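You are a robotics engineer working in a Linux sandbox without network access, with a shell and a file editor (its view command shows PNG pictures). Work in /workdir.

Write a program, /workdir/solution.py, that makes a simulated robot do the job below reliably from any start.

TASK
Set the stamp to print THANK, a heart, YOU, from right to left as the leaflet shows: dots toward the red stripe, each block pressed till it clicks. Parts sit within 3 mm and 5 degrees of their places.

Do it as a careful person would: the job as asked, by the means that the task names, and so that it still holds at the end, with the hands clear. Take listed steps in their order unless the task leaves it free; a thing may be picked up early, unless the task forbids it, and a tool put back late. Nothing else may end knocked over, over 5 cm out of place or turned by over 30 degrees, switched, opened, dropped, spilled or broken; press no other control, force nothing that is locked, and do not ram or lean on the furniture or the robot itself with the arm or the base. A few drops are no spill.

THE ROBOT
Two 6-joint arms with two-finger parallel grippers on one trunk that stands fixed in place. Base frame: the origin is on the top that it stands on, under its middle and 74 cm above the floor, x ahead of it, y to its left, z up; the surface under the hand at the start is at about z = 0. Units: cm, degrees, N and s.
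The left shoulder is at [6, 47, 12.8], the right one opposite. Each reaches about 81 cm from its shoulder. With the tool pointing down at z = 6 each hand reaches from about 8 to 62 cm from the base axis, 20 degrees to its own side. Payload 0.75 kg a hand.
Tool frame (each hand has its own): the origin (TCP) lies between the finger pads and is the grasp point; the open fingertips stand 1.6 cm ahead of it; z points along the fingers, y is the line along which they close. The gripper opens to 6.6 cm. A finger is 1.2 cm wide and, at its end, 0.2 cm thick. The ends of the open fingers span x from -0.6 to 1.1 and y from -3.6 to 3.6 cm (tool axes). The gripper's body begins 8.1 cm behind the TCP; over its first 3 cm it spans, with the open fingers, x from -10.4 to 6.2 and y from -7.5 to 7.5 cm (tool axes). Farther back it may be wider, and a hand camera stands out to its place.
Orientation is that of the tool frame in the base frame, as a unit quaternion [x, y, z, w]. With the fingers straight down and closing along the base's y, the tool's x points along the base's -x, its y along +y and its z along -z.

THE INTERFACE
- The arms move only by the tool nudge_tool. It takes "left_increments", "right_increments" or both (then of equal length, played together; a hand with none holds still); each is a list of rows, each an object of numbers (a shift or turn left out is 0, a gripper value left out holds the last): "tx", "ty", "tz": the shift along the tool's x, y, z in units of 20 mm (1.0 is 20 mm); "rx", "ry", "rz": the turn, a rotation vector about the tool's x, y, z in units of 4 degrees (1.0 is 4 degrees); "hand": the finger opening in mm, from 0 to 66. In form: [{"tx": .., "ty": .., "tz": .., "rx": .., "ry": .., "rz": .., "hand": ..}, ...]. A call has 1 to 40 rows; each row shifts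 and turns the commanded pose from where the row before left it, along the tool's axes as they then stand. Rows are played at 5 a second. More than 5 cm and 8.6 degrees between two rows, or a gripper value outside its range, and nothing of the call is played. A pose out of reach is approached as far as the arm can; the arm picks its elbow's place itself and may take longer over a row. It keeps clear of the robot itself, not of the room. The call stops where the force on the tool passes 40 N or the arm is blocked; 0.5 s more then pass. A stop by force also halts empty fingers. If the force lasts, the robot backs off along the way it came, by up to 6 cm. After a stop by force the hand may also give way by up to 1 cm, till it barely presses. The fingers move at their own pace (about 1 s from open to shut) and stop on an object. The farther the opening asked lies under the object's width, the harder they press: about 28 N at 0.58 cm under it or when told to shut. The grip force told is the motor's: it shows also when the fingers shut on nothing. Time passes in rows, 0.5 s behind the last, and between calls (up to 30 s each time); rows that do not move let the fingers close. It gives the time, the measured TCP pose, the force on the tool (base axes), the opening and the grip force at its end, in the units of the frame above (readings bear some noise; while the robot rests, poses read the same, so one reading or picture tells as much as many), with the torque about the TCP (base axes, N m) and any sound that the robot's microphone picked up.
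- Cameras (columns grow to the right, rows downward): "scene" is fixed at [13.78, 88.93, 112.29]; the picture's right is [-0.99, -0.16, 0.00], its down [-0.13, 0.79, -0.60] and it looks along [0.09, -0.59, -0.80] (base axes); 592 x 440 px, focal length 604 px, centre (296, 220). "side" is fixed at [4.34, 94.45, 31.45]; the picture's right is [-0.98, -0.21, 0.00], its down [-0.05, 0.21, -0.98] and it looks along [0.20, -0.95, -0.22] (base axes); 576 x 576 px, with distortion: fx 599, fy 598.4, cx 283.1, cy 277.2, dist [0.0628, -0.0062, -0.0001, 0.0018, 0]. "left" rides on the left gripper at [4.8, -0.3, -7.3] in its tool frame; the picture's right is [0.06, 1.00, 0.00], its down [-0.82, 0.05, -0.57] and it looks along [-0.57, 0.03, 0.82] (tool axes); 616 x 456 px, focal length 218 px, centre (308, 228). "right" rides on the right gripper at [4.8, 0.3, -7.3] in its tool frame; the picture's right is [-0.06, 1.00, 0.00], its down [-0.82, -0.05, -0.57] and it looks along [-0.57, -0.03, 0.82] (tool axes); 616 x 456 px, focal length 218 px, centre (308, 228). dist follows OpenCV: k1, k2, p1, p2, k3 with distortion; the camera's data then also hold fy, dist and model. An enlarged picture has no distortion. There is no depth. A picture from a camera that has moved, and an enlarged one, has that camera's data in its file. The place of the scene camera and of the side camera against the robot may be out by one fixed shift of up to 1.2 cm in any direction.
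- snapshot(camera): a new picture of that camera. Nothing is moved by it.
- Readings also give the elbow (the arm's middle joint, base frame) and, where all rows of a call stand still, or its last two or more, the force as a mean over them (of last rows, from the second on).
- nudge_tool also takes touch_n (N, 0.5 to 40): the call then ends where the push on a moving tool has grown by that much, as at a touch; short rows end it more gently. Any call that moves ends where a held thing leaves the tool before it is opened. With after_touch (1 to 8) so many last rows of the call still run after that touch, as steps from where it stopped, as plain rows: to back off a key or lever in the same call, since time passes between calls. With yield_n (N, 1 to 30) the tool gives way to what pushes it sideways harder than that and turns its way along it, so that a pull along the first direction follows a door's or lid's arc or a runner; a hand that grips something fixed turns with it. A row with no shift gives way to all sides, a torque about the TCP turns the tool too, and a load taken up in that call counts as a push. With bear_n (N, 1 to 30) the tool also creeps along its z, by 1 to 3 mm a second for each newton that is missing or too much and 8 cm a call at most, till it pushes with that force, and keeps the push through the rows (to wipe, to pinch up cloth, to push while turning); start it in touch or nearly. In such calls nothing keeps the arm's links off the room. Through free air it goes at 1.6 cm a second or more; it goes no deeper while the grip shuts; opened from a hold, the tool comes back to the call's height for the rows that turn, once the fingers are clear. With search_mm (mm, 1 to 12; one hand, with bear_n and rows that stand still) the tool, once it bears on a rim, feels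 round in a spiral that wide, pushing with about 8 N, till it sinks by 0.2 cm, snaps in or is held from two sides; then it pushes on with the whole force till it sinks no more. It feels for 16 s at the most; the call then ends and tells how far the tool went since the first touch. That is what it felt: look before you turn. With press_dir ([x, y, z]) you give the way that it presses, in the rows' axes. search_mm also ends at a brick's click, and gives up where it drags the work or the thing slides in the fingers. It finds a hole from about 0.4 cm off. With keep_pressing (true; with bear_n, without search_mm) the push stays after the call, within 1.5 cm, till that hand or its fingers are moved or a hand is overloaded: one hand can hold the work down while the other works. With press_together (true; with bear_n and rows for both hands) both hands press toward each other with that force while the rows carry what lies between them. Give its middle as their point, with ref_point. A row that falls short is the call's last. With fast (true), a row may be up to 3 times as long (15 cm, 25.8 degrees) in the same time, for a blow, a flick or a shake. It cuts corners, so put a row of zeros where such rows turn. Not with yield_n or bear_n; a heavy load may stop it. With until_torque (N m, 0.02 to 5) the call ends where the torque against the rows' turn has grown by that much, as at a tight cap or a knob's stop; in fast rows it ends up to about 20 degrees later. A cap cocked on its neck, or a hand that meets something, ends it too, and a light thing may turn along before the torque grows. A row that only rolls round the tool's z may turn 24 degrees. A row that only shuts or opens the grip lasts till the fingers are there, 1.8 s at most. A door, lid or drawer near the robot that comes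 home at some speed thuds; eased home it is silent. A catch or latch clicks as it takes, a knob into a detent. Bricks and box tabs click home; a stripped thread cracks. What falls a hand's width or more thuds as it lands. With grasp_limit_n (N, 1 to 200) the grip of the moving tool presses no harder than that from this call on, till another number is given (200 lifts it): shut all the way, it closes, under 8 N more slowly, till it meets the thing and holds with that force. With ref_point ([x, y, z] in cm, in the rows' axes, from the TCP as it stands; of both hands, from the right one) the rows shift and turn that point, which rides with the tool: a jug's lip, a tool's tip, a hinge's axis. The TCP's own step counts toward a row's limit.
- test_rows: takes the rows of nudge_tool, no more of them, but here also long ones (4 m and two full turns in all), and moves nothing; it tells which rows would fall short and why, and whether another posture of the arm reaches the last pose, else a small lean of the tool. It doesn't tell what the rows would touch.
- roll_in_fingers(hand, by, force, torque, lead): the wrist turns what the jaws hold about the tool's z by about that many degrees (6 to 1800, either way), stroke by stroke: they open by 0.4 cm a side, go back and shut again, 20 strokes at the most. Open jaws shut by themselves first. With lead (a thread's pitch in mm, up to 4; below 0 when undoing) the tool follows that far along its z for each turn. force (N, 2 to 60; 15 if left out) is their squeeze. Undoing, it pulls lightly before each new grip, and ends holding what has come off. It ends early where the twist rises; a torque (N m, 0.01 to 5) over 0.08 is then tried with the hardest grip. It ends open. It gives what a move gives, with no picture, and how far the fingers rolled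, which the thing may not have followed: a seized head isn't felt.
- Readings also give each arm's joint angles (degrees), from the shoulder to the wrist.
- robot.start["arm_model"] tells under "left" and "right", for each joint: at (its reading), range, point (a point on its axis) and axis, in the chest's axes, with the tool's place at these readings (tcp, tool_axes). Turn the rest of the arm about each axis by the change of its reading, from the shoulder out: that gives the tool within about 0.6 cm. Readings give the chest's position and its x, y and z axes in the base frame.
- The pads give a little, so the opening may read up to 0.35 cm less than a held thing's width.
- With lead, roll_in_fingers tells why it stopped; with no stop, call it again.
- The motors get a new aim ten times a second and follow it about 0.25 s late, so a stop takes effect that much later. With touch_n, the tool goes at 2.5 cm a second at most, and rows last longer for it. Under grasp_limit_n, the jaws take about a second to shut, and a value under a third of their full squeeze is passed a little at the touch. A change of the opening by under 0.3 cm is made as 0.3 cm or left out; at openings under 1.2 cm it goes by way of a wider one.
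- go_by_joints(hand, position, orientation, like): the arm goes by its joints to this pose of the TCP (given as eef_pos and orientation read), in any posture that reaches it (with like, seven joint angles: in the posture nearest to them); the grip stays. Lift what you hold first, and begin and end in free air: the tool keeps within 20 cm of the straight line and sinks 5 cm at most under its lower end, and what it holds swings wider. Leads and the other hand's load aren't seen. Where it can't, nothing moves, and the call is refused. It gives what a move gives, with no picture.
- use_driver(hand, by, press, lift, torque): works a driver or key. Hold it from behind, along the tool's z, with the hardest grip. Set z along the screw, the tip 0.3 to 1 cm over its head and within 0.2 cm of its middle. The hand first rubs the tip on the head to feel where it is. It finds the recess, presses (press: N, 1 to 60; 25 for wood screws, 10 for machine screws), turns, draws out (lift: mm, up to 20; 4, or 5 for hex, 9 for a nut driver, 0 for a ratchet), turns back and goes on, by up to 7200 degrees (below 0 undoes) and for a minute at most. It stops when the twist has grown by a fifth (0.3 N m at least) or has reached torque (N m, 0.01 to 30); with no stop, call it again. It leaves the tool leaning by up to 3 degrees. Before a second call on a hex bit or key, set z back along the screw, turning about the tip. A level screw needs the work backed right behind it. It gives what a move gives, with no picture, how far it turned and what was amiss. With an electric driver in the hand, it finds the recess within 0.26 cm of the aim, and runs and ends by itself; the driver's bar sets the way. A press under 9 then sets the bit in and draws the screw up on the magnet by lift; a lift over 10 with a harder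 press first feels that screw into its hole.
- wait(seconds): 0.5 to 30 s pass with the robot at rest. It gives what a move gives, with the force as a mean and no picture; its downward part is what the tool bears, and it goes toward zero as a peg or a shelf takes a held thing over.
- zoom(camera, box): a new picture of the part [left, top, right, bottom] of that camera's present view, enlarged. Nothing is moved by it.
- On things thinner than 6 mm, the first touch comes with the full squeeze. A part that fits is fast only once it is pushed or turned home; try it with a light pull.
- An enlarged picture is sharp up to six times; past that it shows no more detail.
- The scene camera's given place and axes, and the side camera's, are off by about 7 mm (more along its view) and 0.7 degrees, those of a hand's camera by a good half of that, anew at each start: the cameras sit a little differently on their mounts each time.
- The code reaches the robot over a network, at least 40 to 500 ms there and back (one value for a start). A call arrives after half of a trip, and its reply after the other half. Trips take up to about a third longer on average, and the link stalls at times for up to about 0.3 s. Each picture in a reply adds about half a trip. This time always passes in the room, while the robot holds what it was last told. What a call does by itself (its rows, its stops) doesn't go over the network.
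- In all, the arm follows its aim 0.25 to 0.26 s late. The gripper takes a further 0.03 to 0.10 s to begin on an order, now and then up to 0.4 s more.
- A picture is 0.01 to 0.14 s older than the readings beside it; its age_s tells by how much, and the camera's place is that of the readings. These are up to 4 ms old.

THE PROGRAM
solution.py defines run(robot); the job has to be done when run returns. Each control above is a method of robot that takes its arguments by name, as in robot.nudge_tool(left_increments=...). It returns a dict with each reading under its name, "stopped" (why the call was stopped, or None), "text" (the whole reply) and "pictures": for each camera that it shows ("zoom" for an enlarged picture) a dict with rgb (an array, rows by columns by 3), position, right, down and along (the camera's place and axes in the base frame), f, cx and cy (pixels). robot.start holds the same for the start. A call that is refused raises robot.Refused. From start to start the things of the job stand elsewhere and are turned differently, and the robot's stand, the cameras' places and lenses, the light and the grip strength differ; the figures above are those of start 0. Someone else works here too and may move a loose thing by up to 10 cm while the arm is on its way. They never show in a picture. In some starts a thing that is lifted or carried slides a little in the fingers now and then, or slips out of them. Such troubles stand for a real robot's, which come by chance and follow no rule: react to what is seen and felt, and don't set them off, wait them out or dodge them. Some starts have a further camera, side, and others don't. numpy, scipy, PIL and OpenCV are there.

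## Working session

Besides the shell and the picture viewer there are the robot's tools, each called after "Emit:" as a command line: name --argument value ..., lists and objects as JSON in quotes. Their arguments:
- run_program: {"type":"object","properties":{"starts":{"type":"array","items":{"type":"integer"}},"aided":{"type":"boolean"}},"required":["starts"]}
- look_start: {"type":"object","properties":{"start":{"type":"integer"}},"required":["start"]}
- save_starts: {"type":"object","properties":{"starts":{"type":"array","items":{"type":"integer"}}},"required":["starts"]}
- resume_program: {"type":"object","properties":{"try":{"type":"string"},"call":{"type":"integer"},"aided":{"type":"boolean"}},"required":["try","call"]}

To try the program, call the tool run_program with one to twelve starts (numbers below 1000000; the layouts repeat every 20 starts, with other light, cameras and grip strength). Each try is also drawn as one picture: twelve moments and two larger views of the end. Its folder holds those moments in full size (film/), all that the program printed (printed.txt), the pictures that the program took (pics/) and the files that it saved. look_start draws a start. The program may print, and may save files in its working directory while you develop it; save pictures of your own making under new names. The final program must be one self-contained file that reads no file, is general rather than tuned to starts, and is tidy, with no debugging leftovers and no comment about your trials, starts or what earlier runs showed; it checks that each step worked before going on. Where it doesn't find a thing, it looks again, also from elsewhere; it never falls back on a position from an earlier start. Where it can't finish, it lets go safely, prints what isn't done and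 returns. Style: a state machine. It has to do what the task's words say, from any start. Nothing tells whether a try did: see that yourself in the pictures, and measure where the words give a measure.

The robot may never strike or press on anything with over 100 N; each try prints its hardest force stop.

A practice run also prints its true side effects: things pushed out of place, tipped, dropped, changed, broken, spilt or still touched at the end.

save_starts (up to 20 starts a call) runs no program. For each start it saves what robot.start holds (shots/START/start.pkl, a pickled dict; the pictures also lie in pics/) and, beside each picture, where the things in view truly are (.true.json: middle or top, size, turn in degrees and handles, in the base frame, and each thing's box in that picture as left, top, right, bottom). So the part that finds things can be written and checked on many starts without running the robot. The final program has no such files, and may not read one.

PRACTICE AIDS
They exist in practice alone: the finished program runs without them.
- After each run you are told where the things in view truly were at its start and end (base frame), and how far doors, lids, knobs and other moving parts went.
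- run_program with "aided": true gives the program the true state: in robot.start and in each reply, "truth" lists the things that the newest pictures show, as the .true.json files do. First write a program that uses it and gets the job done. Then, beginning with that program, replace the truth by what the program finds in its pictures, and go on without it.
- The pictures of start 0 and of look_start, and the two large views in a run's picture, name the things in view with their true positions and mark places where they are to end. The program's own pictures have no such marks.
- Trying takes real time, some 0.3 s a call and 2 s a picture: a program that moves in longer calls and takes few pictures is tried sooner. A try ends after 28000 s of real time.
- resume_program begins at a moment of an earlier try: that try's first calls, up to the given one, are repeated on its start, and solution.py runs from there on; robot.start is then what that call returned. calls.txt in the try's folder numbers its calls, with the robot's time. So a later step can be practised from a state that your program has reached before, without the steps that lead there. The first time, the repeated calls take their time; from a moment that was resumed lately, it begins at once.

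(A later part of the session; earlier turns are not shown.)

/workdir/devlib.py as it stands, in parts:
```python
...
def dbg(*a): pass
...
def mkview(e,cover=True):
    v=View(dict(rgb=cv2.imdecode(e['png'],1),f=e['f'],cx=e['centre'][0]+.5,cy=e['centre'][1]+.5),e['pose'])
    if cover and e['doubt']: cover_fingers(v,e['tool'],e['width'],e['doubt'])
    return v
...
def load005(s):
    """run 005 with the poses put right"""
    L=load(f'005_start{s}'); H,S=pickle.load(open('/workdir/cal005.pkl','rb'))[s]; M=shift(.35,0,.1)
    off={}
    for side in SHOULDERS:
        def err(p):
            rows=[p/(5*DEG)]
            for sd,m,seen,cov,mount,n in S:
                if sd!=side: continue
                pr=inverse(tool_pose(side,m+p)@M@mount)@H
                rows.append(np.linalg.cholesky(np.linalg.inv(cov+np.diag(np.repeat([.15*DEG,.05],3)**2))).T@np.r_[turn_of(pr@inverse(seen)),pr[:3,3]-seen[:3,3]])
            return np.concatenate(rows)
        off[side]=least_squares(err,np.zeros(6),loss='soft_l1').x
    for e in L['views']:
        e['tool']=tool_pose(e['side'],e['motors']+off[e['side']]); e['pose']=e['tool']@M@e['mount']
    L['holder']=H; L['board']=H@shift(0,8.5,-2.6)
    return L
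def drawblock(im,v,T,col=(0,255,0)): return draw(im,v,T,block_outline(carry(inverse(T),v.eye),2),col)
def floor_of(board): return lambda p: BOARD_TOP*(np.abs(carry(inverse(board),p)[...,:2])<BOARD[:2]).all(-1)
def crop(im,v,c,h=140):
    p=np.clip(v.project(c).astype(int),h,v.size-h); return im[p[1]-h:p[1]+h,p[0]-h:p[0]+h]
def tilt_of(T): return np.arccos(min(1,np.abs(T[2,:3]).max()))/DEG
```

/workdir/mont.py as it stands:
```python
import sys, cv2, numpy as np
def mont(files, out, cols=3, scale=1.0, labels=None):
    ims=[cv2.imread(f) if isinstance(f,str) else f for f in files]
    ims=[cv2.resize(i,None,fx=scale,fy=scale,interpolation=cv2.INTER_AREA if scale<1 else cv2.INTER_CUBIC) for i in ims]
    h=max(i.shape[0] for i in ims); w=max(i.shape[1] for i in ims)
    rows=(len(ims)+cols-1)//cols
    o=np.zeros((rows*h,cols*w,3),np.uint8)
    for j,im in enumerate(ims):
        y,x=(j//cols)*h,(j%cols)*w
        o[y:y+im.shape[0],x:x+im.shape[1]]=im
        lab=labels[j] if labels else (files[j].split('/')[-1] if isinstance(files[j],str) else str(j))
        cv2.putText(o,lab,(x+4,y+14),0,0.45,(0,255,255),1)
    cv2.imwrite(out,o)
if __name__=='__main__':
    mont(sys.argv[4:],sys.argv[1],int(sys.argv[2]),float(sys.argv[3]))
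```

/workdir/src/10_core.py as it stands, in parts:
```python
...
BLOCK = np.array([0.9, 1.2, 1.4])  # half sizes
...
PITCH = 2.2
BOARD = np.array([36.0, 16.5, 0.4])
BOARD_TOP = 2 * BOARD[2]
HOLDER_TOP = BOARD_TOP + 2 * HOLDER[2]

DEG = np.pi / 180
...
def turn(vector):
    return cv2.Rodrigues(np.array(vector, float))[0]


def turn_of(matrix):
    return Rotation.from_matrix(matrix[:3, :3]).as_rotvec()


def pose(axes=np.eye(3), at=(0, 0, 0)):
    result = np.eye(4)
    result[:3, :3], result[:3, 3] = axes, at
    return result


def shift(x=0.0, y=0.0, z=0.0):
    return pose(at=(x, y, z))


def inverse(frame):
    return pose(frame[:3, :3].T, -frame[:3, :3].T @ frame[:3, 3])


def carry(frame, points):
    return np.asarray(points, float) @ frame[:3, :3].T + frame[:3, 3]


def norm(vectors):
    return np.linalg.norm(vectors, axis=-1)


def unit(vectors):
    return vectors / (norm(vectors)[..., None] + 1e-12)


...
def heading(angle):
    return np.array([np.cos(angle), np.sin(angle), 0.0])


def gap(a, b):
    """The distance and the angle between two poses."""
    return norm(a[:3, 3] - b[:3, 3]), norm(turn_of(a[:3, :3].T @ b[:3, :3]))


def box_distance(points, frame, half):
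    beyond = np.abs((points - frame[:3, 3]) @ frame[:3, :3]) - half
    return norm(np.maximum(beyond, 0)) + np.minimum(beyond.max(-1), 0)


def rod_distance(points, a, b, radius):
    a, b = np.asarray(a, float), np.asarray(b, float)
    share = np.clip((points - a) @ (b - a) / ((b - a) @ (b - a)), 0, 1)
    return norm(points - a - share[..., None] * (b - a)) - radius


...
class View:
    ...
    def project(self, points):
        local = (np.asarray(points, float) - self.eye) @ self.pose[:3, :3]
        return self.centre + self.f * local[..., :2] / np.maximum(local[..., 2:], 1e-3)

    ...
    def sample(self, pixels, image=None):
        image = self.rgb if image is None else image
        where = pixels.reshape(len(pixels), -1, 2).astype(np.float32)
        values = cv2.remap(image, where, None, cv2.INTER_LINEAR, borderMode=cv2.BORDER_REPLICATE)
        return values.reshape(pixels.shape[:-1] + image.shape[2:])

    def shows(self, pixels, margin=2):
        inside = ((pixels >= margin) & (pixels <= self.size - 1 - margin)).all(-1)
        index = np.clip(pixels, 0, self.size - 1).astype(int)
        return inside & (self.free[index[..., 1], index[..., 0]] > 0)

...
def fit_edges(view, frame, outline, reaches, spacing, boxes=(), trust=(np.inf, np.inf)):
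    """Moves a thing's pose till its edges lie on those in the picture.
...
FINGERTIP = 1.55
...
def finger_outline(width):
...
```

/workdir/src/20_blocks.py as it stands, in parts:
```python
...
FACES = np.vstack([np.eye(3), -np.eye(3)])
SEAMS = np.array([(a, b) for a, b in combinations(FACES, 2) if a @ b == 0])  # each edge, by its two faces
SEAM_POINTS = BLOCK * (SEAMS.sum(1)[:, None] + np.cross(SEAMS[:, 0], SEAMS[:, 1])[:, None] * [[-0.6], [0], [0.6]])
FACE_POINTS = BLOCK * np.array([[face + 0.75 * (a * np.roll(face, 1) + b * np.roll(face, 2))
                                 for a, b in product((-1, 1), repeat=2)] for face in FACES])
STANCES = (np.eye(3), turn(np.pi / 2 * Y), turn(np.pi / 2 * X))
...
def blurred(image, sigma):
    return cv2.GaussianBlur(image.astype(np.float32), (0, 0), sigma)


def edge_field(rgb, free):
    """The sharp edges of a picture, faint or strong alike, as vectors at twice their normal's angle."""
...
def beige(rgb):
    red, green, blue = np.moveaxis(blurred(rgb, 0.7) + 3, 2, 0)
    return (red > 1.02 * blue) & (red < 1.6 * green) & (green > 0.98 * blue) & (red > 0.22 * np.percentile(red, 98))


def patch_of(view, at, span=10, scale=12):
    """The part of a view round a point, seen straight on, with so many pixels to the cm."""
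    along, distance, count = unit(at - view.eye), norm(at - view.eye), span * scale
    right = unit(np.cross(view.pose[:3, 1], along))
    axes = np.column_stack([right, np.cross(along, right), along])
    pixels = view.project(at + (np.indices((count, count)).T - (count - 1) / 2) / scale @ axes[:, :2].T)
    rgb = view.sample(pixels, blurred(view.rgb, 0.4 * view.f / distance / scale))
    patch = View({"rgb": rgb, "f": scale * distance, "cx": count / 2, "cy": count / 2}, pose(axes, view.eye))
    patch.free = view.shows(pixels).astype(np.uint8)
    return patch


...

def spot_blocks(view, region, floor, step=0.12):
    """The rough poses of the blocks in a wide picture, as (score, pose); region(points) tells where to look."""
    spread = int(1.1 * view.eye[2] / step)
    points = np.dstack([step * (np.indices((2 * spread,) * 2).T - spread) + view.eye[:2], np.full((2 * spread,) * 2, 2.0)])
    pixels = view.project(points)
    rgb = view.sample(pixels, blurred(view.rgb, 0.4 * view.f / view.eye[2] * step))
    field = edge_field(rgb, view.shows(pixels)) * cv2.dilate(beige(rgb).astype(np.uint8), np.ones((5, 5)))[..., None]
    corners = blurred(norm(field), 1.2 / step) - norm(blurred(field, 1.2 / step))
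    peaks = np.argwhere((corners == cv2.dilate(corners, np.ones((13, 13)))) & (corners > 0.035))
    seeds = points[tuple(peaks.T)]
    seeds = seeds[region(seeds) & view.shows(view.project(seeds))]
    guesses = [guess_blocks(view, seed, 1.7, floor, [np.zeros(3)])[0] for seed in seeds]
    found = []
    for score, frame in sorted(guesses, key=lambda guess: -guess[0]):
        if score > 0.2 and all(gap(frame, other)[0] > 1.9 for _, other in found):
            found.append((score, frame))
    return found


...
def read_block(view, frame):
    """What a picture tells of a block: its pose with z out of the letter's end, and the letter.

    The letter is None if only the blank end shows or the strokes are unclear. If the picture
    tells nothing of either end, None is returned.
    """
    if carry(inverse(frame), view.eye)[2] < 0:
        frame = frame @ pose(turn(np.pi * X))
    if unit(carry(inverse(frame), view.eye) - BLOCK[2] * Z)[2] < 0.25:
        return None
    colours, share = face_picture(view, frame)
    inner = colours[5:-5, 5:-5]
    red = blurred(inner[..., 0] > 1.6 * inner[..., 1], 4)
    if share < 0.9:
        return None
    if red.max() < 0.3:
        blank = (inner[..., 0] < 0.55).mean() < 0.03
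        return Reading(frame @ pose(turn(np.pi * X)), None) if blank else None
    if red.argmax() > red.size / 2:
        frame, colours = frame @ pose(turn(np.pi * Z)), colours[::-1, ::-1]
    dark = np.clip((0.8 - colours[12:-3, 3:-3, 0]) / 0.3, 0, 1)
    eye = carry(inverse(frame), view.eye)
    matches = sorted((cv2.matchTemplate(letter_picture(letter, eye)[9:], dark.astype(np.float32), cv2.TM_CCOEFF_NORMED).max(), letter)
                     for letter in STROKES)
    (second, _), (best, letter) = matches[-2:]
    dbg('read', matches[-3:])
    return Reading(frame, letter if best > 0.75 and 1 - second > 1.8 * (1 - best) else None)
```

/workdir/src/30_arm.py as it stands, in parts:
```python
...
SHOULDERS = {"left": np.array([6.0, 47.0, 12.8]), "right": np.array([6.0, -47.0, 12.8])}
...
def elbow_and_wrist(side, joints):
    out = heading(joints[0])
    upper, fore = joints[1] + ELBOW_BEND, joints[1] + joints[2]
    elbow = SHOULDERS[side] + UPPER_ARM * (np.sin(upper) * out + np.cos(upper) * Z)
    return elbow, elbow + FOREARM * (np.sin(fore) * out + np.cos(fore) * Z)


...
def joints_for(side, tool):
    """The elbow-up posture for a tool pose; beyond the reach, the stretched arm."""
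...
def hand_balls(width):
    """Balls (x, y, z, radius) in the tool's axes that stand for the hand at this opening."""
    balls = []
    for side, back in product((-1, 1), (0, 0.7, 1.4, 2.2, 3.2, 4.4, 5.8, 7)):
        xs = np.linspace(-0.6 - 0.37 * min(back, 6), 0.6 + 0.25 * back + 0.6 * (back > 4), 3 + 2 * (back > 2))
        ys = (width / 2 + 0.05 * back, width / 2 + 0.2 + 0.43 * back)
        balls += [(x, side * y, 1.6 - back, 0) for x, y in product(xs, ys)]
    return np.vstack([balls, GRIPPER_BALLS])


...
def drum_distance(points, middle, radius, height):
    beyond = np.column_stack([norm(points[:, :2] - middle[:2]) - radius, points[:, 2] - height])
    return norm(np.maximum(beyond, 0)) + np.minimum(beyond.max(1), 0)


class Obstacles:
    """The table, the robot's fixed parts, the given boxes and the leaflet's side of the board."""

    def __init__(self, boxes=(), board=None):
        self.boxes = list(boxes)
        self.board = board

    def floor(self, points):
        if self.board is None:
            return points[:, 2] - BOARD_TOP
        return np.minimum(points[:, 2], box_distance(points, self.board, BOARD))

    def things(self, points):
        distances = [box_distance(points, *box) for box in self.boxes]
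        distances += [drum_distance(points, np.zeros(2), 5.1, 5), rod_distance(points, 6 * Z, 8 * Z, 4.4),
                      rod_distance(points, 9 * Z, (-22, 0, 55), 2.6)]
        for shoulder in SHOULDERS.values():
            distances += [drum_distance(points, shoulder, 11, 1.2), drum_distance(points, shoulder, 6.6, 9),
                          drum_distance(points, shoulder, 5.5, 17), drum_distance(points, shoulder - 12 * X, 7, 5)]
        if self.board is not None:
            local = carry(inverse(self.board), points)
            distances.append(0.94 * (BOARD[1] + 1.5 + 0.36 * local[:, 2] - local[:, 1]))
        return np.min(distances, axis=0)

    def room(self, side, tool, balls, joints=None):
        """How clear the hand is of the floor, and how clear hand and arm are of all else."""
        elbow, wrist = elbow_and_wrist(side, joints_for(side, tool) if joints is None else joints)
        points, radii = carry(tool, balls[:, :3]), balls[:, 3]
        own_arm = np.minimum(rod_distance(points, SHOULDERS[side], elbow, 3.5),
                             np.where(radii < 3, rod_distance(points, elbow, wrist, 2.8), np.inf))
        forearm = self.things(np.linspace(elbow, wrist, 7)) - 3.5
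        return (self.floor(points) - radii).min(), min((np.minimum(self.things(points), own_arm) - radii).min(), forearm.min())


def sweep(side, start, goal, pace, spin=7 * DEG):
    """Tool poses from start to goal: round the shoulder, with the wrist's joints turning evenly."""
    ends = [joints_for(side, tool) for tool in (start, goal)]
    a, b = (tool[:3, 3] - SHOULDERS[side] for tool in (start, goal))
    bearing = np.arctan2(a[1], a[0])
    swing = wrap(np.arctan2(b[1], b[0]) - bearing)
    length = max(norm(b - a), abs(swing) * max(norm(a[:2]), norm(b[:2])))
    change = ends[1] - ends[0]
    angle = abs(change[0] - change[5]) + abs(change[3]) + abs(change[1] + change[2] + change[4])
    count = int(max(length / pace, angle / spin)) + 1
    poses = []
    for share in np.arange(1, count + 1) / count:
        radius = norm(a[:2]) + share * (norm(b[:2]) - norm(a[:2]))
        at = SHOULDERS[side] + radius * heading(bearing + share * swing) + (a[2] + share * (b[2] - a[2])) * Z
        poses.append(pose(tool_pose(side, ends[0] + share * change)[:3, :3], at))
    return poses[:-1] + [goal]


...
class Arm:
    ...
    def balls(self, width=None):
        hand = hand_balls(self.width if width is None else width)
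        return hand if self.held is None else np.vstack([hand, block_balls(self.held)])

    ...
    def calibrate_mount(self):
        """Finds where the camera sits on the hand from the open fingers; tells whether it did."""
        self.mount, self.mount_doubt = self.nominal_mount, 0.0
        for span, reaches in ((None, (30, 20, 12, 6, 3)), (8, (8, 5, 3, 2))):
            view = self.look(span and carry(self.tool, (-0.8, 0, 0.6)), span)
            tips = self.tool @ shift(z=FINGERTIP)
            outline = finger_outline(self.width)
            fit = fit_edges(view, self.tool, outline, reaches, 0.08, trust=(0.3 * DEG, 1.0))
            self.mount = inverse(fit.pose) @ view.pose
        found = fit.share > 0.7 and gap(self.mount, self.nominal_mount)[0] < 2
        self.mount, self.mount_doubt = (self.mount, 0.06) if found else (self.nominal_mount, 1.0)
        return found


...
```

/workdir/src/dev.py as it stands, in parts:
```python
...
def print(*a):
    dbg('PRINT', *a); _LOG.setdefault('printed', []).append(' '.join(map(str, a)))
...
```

View /workdir/v/a.jpg

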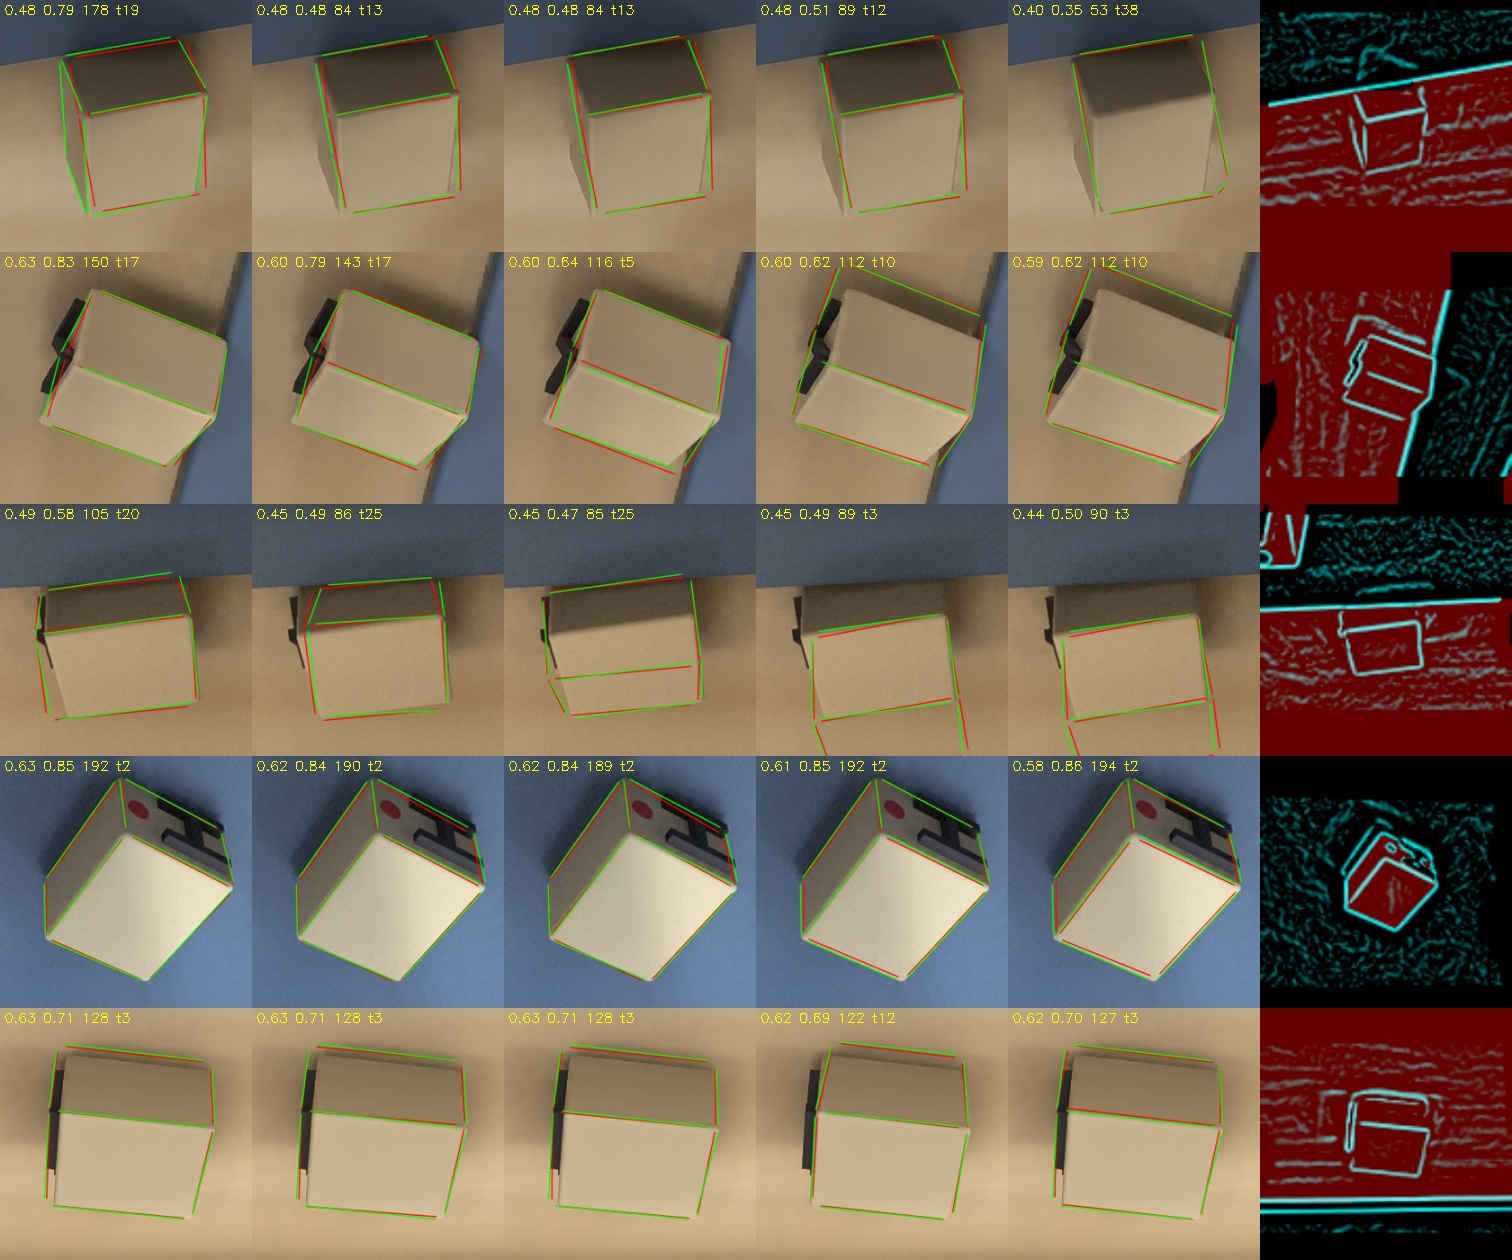

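```bash
cd /workdir; python3 - <<'E'
p='/workdir/src/20_blocks.py'; s=open(p).read()
i=s.index('def patch_of'); j=s.index('def spot_blocks')
s=s[:i]+'''class Patch(View):
    """The part of a view round a point, seen straight on and made ready to score block poses."""

    def __init__(self, view, at, span, scale=12):
        along, distance, count = unit(at - view.eye), norm(at - view.eye), int(span * scale)
        right = unit(np.cross(view.pose[:3, 1], along))
        axes = np.column_stack([right, np.cross(along, right), along])
        pixels = view.project(at + (np.indices((count, count)).T - (count - 1) / 2) / scale @ axes[:, :2].T)
        rgb = view.sample(pixels, blurred(view.rgb, 0.4 * view.f / distance / scale))
        super().__init__({"rgb": rgb, "f": scale * distance, "cx": count / 2, "cy": count / 2}, pose(axes, view.eye))
        self.free = view.shows(pixels).astype(np.uint8)
        field, colour = edge_field(rgb, self.free), blurred(beige(rgb) | (self.free == 0), 1)
        self.coarse, self.fine = (np.dstack([blurred(field, sigma) * (0.6 + sigma), colour, self.free]).astype(np.float32)
                                  for sigma in (2, 0.8))

    def scores(self, maps, axes, middles):
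        """How well a block in each of these poses would explain the edges and colours."""
        facing = np.einsum("ni,nij->nj", self.eye - middles, axes) @ FACES.T - np.tile(BLOCK, 2)
        facing = np.maximum(facing / norm(self.eye - middles)[:, None], 0)
        sides = facing[:, (SEAMS @ FACES.T).argmax(2)]
        points = np.vstack([SEAM_POINTS.reshape(-1, 3), FACE_POINTS.reshape(-1, 3)])
        pixels = self.project(points @ axes.transpose(0, 2, 1) + middles[:, None])
        values = self.sample(pixels, maps)
        seams, faces = values[:, :36].reshape(-1, 12, 3, 4).mean(2), values[:, 36:].reshape(-1, 6, 4, 4).mean(2)
        runs = (pixels[:, 2:36:3] - pixels[:, :36:3]) @ np.array([1, 1j]) + 1e-6
        matches = -((seams[..., 0] - 1j * seams[..., 1]) * (runs / np.abs(runs)) ** 2).real
        weights = np.abs(runs) * np.where(sides.min(2) > 0, np.minimum(3 * sides.min(2), 0.7), sides.max(2) > 0)
        edges = (weights * matches).sum(1) / (weights * (0.3 + 0.7 * seams[..., 3])).sum(1)
        return edges * (facing * faces[..., 2]).sum(1) / facing.sum(1)

    def climb(self, axes, middles, depth_step, tilt_cost):
        """The best (score, pose) that random steps from the best of these poses lead to."""
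        rng, scores = np.random.default_rng(0), self.scores(self.coarse, axes, middles)
        for spread in (1, 1, 1, 0.8, 0.6, 0.45, 0.3, 0.2):
            order = np.argsort(-scores)[:int(3 + 12 * spread)]
            picks = np.r_[order, rng.choice(order, 300)]
            moves = rng.normal(size=(len(picks), 6)) * spread * (np.arange(len(picks)) >= len(order))[:, None]
            axes = Rotation.from_rotvec(moves[:, :3] * (4, 4, 6) * DEG).as_matrix() @ axes[picks]
            middles = middles[picks] + moves[:, 3:] * (0.12, 0.12, depth_step) @ self.pose[:3, :3].T
            scores = self.scores(self.coarse if spread > 0.7 else self.fine, axes, middles) * (1 - tilt_cost * tilt_of(axes))
        return scores.max(), pose(axes[scores.argmax()], middles[scores.argmax()])


def tilt_of(frame):
    """How far a block is from resting flat on one of its faces."""
    return np.arccos(np.minimum(np.abs(frame[..., 2, :3]).max(-1), 1))


def half_height(frame):
    return np.abs(frame[2, :3]) @ BLOCK


def guess_blocks(view, near, radius, floor, leans=(0 * Z,)):
    """Likely poses of a block within the radius of a point, as (score, pose), the best first.

    floor(points) tells the height that a block would rest on; leans are the tilts to start from.
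    """
    patch, steps = Patch(view, near, 2 * radius + 7), np.arange(-radius, radius + 0.01, 0.33)
    spots = near + np.array([(x, y, 0) for x, y in product(steps, steps) if np.hypot(x, y) <= radius])
    guesses = []
    for stance, lean in product(STANCES, leans):
        around = np.mean([floor(spots + 2 * norm(lean) * way) for way in (X, -X, Y, -Y)], 0)
        spots[:, 2] = half_height(stance) + around + 0.4 * norm(lean)
        turned = np.array([turn(lean) @ turn(yaw * Z) @ stance for yaw in np.arange(0, 180, 12) * DEG])
        guesses.append(patch.climb(np.repeat(turned, len(spots), 0), np.tile(spots, (len(turned), 1)), 0.0, 0.3))
    return sorted(guesses, key=lambda guess: -guess[0])


def fit_block(view, guess, boxes=(), trust=(6 * DEG, 0.3), slack=0.15):
    scale = view.f / norm(guess[:3, 3] - view.eye)
    reaches = [max(2, round(share * slack * scale)) for share in (1, 0.6, 0.4, 0.3)]
    return fit_edges(view, guess, block_outline, reaches, 0.08, boxes, trust)


def locate_block(view, near, floor, boxes, expected=None, radius=1.7):
    """The exact pose of the resting block that a close picture shows near a point, or None."""
    guesses = guess_blocks(view, near, radius, floor, [18 * DEG * axis for axis in (0 * Z, X, -X, Y, -Y)])[:6]
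    if expected is not None:
        score, frame = Patch(view, near, 10).climb(expected[None, :3, :3], expected[None, :3, 3], 0.1, 0.3)
        guesses.append((score + 0.05, frame))
    best, best_merit = None, 0.0
    for score, guess in guesses:
        fit = fit_block(view, guess, boxes)
        merit = fit.share + score - 0.3 * tilt_of(fit.pose) - 0.2 * gap(fit.pose, guess)[0]
        if score > 0.35 and fit.share > 0.62 and fit.count > 70 and merit > best_merit:
            best, best_merit = fit.pose, merit
    return best


def track_block(view, guess, boxes=()):
    """The fit of a block that is near the guessed pose and may be turned any way, or None."""
    rng = np.random.default_rng(0)
    axes = Rotation.from_rotvec(rng.normal(size=(3000, 3)) * 7 * DEG).as_matrix() @ guess[:3, :3]
    score, frame = Patch(view, guess[:3, 3], 9).climb(axes, guess[:3, 3] + rng.normal(size=(3000, 3)) * 0.3, 0.12, 0.0)
    fits = [fit_block(view, start, boxes, slack=0.12) for start in (guess, frame)]
    fit = max(fits, key=lambda fit: fit.count)
    return fit if score > 0.35 and fit.share > 0.62 and fit.count > 60 else None


def like(frame, model):
    """The same block pose, with its axes named as nearly as possible like the model's."""
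    flips = [np.diag([*signs, 1.0]) for signs in ((1, 1, 1), (1, -1, -1), (-1, 1, -1), (-1, -1, 1))]
    return min((frame @ flip for flip in flips), key=lambda option: gap(option, model)[1])


'''+s[j:]
s=s.replace("guess_blocks(view, seed, 1.7, floor, [np.zeros(3)])[0]","guess_blocks(view, seed, 1.7, floor)[0]").replace("if score > 0.2 and all(","if score > 0.36 and all(")
s=s.replace("    dbg('read', matches[-3:])\n","")
s=s.replace('''def spot_blocks(''','''def find_board(views, holder, step=0.25):
    """The blue board round the holder as a box (pose, half sizes), from all the views together."""
    flat = step * (np.indices((560, 360)).T - (280, 180))
    points = carry(holder, np.dstack([flat, np.full(flat.shape[:2], BOARD_TOP - HOLDER_TOP)]))
    votes = np.zeros(flat.shape[:2])
    for view in views:
        pixels = view.project(points)
        red, _, blue = np.moveaxis(view.sample(pixels, blurred(view.rgb, 1)), 2, 0)
        steep = view.shows(pixels) * np.maximum(unit(view.eye - points)[..., 2] - 0.4, 0)
        votes += steep * np.where(blue > 1.1 * red + 6, 1.0, np.where(red > 60, -1.0, 0.0))
    blue = cv2.morphologyEx((votes > 0).astype(np.uint8), cv2.MORPH_OPEN, np.ones((9, 9)))
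    _, labels, stats, _ = cv2.connectedComponentsWithStats(blue)
    if len(stats) < 2 or stats[1:, 4].max() * step ** 2 < 500:
        return None
    cells = flat[labels == 1 + stats[1:, 4].argmax()].astype(np.float32)
    angle = ((cv2.minAreaRect(cells)[2] + 45) % 90 - 45) * DEG
    low, high = np.percentile(cells @ turn(angle * Z)[:2, :2], (2, 98), axis=0)
    middle = holder @ pose(turn(angle * Z)) @ shift(*(low + high) / 2, BOARD_TOP / 2 - HOLDER_TOP)
    return middle, np.r_[(high - low) / 2 / 0.96, BOARD_TOP / 2]


def spot_blocks(''')
open(p,'w').write(s)

p='/workdir/src/10_core.py'; s=open(p).read()
s=s.replace("BOARD = np.array([36.0, 16.5, 0.4])\nBOARD_TOP = 2 * BOARD[2]\n","BOARD_TOP = 0.8\n")
open(p,'w').write(s)

p='/workdir/src/30_arm.py'; s=open(p).read()
s=s.replace("xs = np.linspace(-0.6 - 0.37 * min(back, 6), 0.6 + 0.25 * back + 0.6 * (back > 4), 3 + 2 * (back > 2))",
 "xs = np.linspace(min(-0.6, -0.3 - 0.38 * min(back, 6)), 0.9 + 0.25 * back + 0.3 * (back > 4), 3 + 2 * (back > 2))")
i=s.index('class Obstacles'); j=s.index('def sweep')
s=s[:i]+'''class Obstacles:
    """The table, the robot's fixed parts, the given boxes, and what lies beyond the board."""

    def __init__(self, boxes=(), board=None):
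        self.boxes = list(boxes)
        self.board = board

    def floor(self, points):
        if self.board is None:
            return points[:, 2] - BOARD_TOP
        return np.minimum(points[:, 2], box_distance(points, *self.board))

    def things(self, points):
        distances = [box_distance(points, *box) for box in self.boxes]
        distances += [drum_distance(points, np.zeros(2), 5.1, 5), rod_distance(points, 6 * Z, 8 * Z, 4.4),
                      rod_distance(points, 9 * Z, (-22, 0, 55), 2.6)]
        for shoulder in SHOULDERS.values():
            distances += [drum_distance(points, shoulder, 11, 1.2), drum_distance(points, shoulder, 6.6, 9),
                          drum_distance(points, shoulder, 5.5, 17), drum_distance(points, shoulder - 12 * X, 7, 5)]
        if self.board is not None:
            local = carry(inverse(self.board[0]), points)
            distances.append(0.94 * (self.board[1][1] + 1.5 + 0.36 * local[:, 2] - local[:, 1]))  # the leaflet
        return np.min(distances, axis=0)

    def side_room(self, side, points):
        """How far the points are from where a wall may stand beside the table."""
        outward = np.sign(SHOULDERS[side][1])
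        limit = abs(SHOULDERS[side][1]) + 11
        if self.board is not None:
            limit = max(limit, outward * self.board[0][1, 3] + self.board[1][0] + 28)
        return limit - outward * points[..., 1]

    def room(self, side, tool, balls, joints=None):
        """How clear the hand is of the floor, and how clear hand and arm are of all else."""
        elbow, wrist = elbow_and_wrist(side, joints_for(side, tool) if joints is None else joints)
        points, radii = carry(tool, balls[:, :3]), balls[:, 3]
        own_arm = np.minimum(rod_distance(points, SHOULDERS[side], elbow, 3.5),
                             np.where(radii < 3, rod_distance(points, elbow, wrist, 2.8), np.inf))
        things = self.things(np.vstack([points, np.linspace(elbow, wrist, 7)]))
        hand = np.minimum(np.minimum(things[:-7], own_arm), self.side_room(side, points)) - radii
        arm = min(things[-7:].min() - 3.5, self.side_room(side, elbow) - 5.5)
        return (self.floor(points) - radii).min(), min(hand.min(), arm)


'''+s[j:]
s=s.replace("""            tips = self.tool @ shift(z=FINGERTIP)
            outline = finger_outline(self.width)
            fit = fit_edges(view, self.tool, outline,""","""            fit = fit_edges(view, self.tool, finger_outline(self.width),""")
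s=s.replace("carry(self.tool, (-0.8, 0, 0.6))","carry(self.tool, (-0.45, 0, 0.7))")
open(p,'w').write(s)

p='/workdir/devlib.py'; s=open(p).read()
s=s.replace("L['board']=H@shift(0,8.5,-2.6)","L['board']=(H@shift(0,8.5,-2.6),np.array([36,16.5,.4]))")
s=s.replace("def floor_of(board): return lambda p: BOARD_TOP*(np.abs(carry(inverse(board),p)[...,:2])<BOARD[:2]).all(-1)","def floor_of(board): return lambda p: BOARD_TOP*(np.abs(carry(inverse(board[0]),p)[...,:2])<board[1][:2]).all(-1)")
s=s.replace("def tilt_of(T): return np.arccos(min(1,np.abs(T[2,:3]).max()))/DEG\n","")
open(p,'w').write(s)
E
cat > t4.py <<'E'
from devlib import *
import time, devlib
rng=np.random.default_rng(1); OUT=[]
for s in (9,18,3,1):
    L=load005(s); ims=[];labs=[]
    b=find_board([mkview(e) for e in L['views'] if e['by']!='calibrate_mount' and e['tag'] in (None,'survey')],L['holder']); print((inverse(L['board'][0])@b[0])[:3,3],turn_of(inverse(L['board'][0])@b[0])/DEG,b[1])
    for e in L['views']:
        if e['tag'] in (None,'survey'): continue
        t=e['truth'][e['tag']]; v=mkview(e); c=np.array(t['centre'])
        if not v.shows(v.project(c),40): continue
        t0=time.time(); T=locate_block(v,c+np.r_[rng.normal(size=2)*.4,0],floor_of(L['board']),[(shift(z=-.3)@L['board'][0],L['board'][1])]); dt=time.time()-t0
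        if T is None: print(s,e['n'],'none'); continue
        d=T[:3,3]-c; ray=unit(c-v.eye); r=read_block(v,T)
        zz=Z if t['tilt']==0 else -heading(t['yaw']*DEG)
        bad=tilt_of(T)>3*DEG or norm(d)>.6 or abs(T[:3,2]@zz)<.95 or (r and r.pose[:3,2]@zz<.9)
        if bad or (r and r.pose[:3,2]@ray<0 and (r.letter or '?').lower() not in e['tag'].split()): print(s,e['n'],e['tag'],'BAD' if bad else '',r and r.letter,'%.0f'%(tilt_of(T)/DEG),d,'%.2fs'%dt)
E
python3 t4.py
```

```text
[-0.12 -0.12  0.  ] [0. 0. 0.] [35.81 16.28  0.4 ]
9 33 letter n block BAD None 19 [ 0.03 -0.1   0.1 ] 0.31s
9 34 letter n block BAD None 17 [ 0.18 -0.32 -0.29] 0.30s
[ 0.19 -0.06  0.  ] [ 0.    0.   -0.38] [35.84 16.22  0.4 ]
18 56 letter y block BAD None 22 [0.07 0.1  0.52] 0.30s
[ 0.12 -0.12  0.  ] [0. 0. 0.] [36.07 16.28  0.4 ]
3 55 letter y block BAD None 1 [-0.47  0.02  0.39] 0.29s
[0.25 0.   0.  ] [0. 0. 0.] [35.94 16.41  0.4 ]
1 42 letter h block  None 2 [-0.1   0.09 -0.01] 0.30s
```

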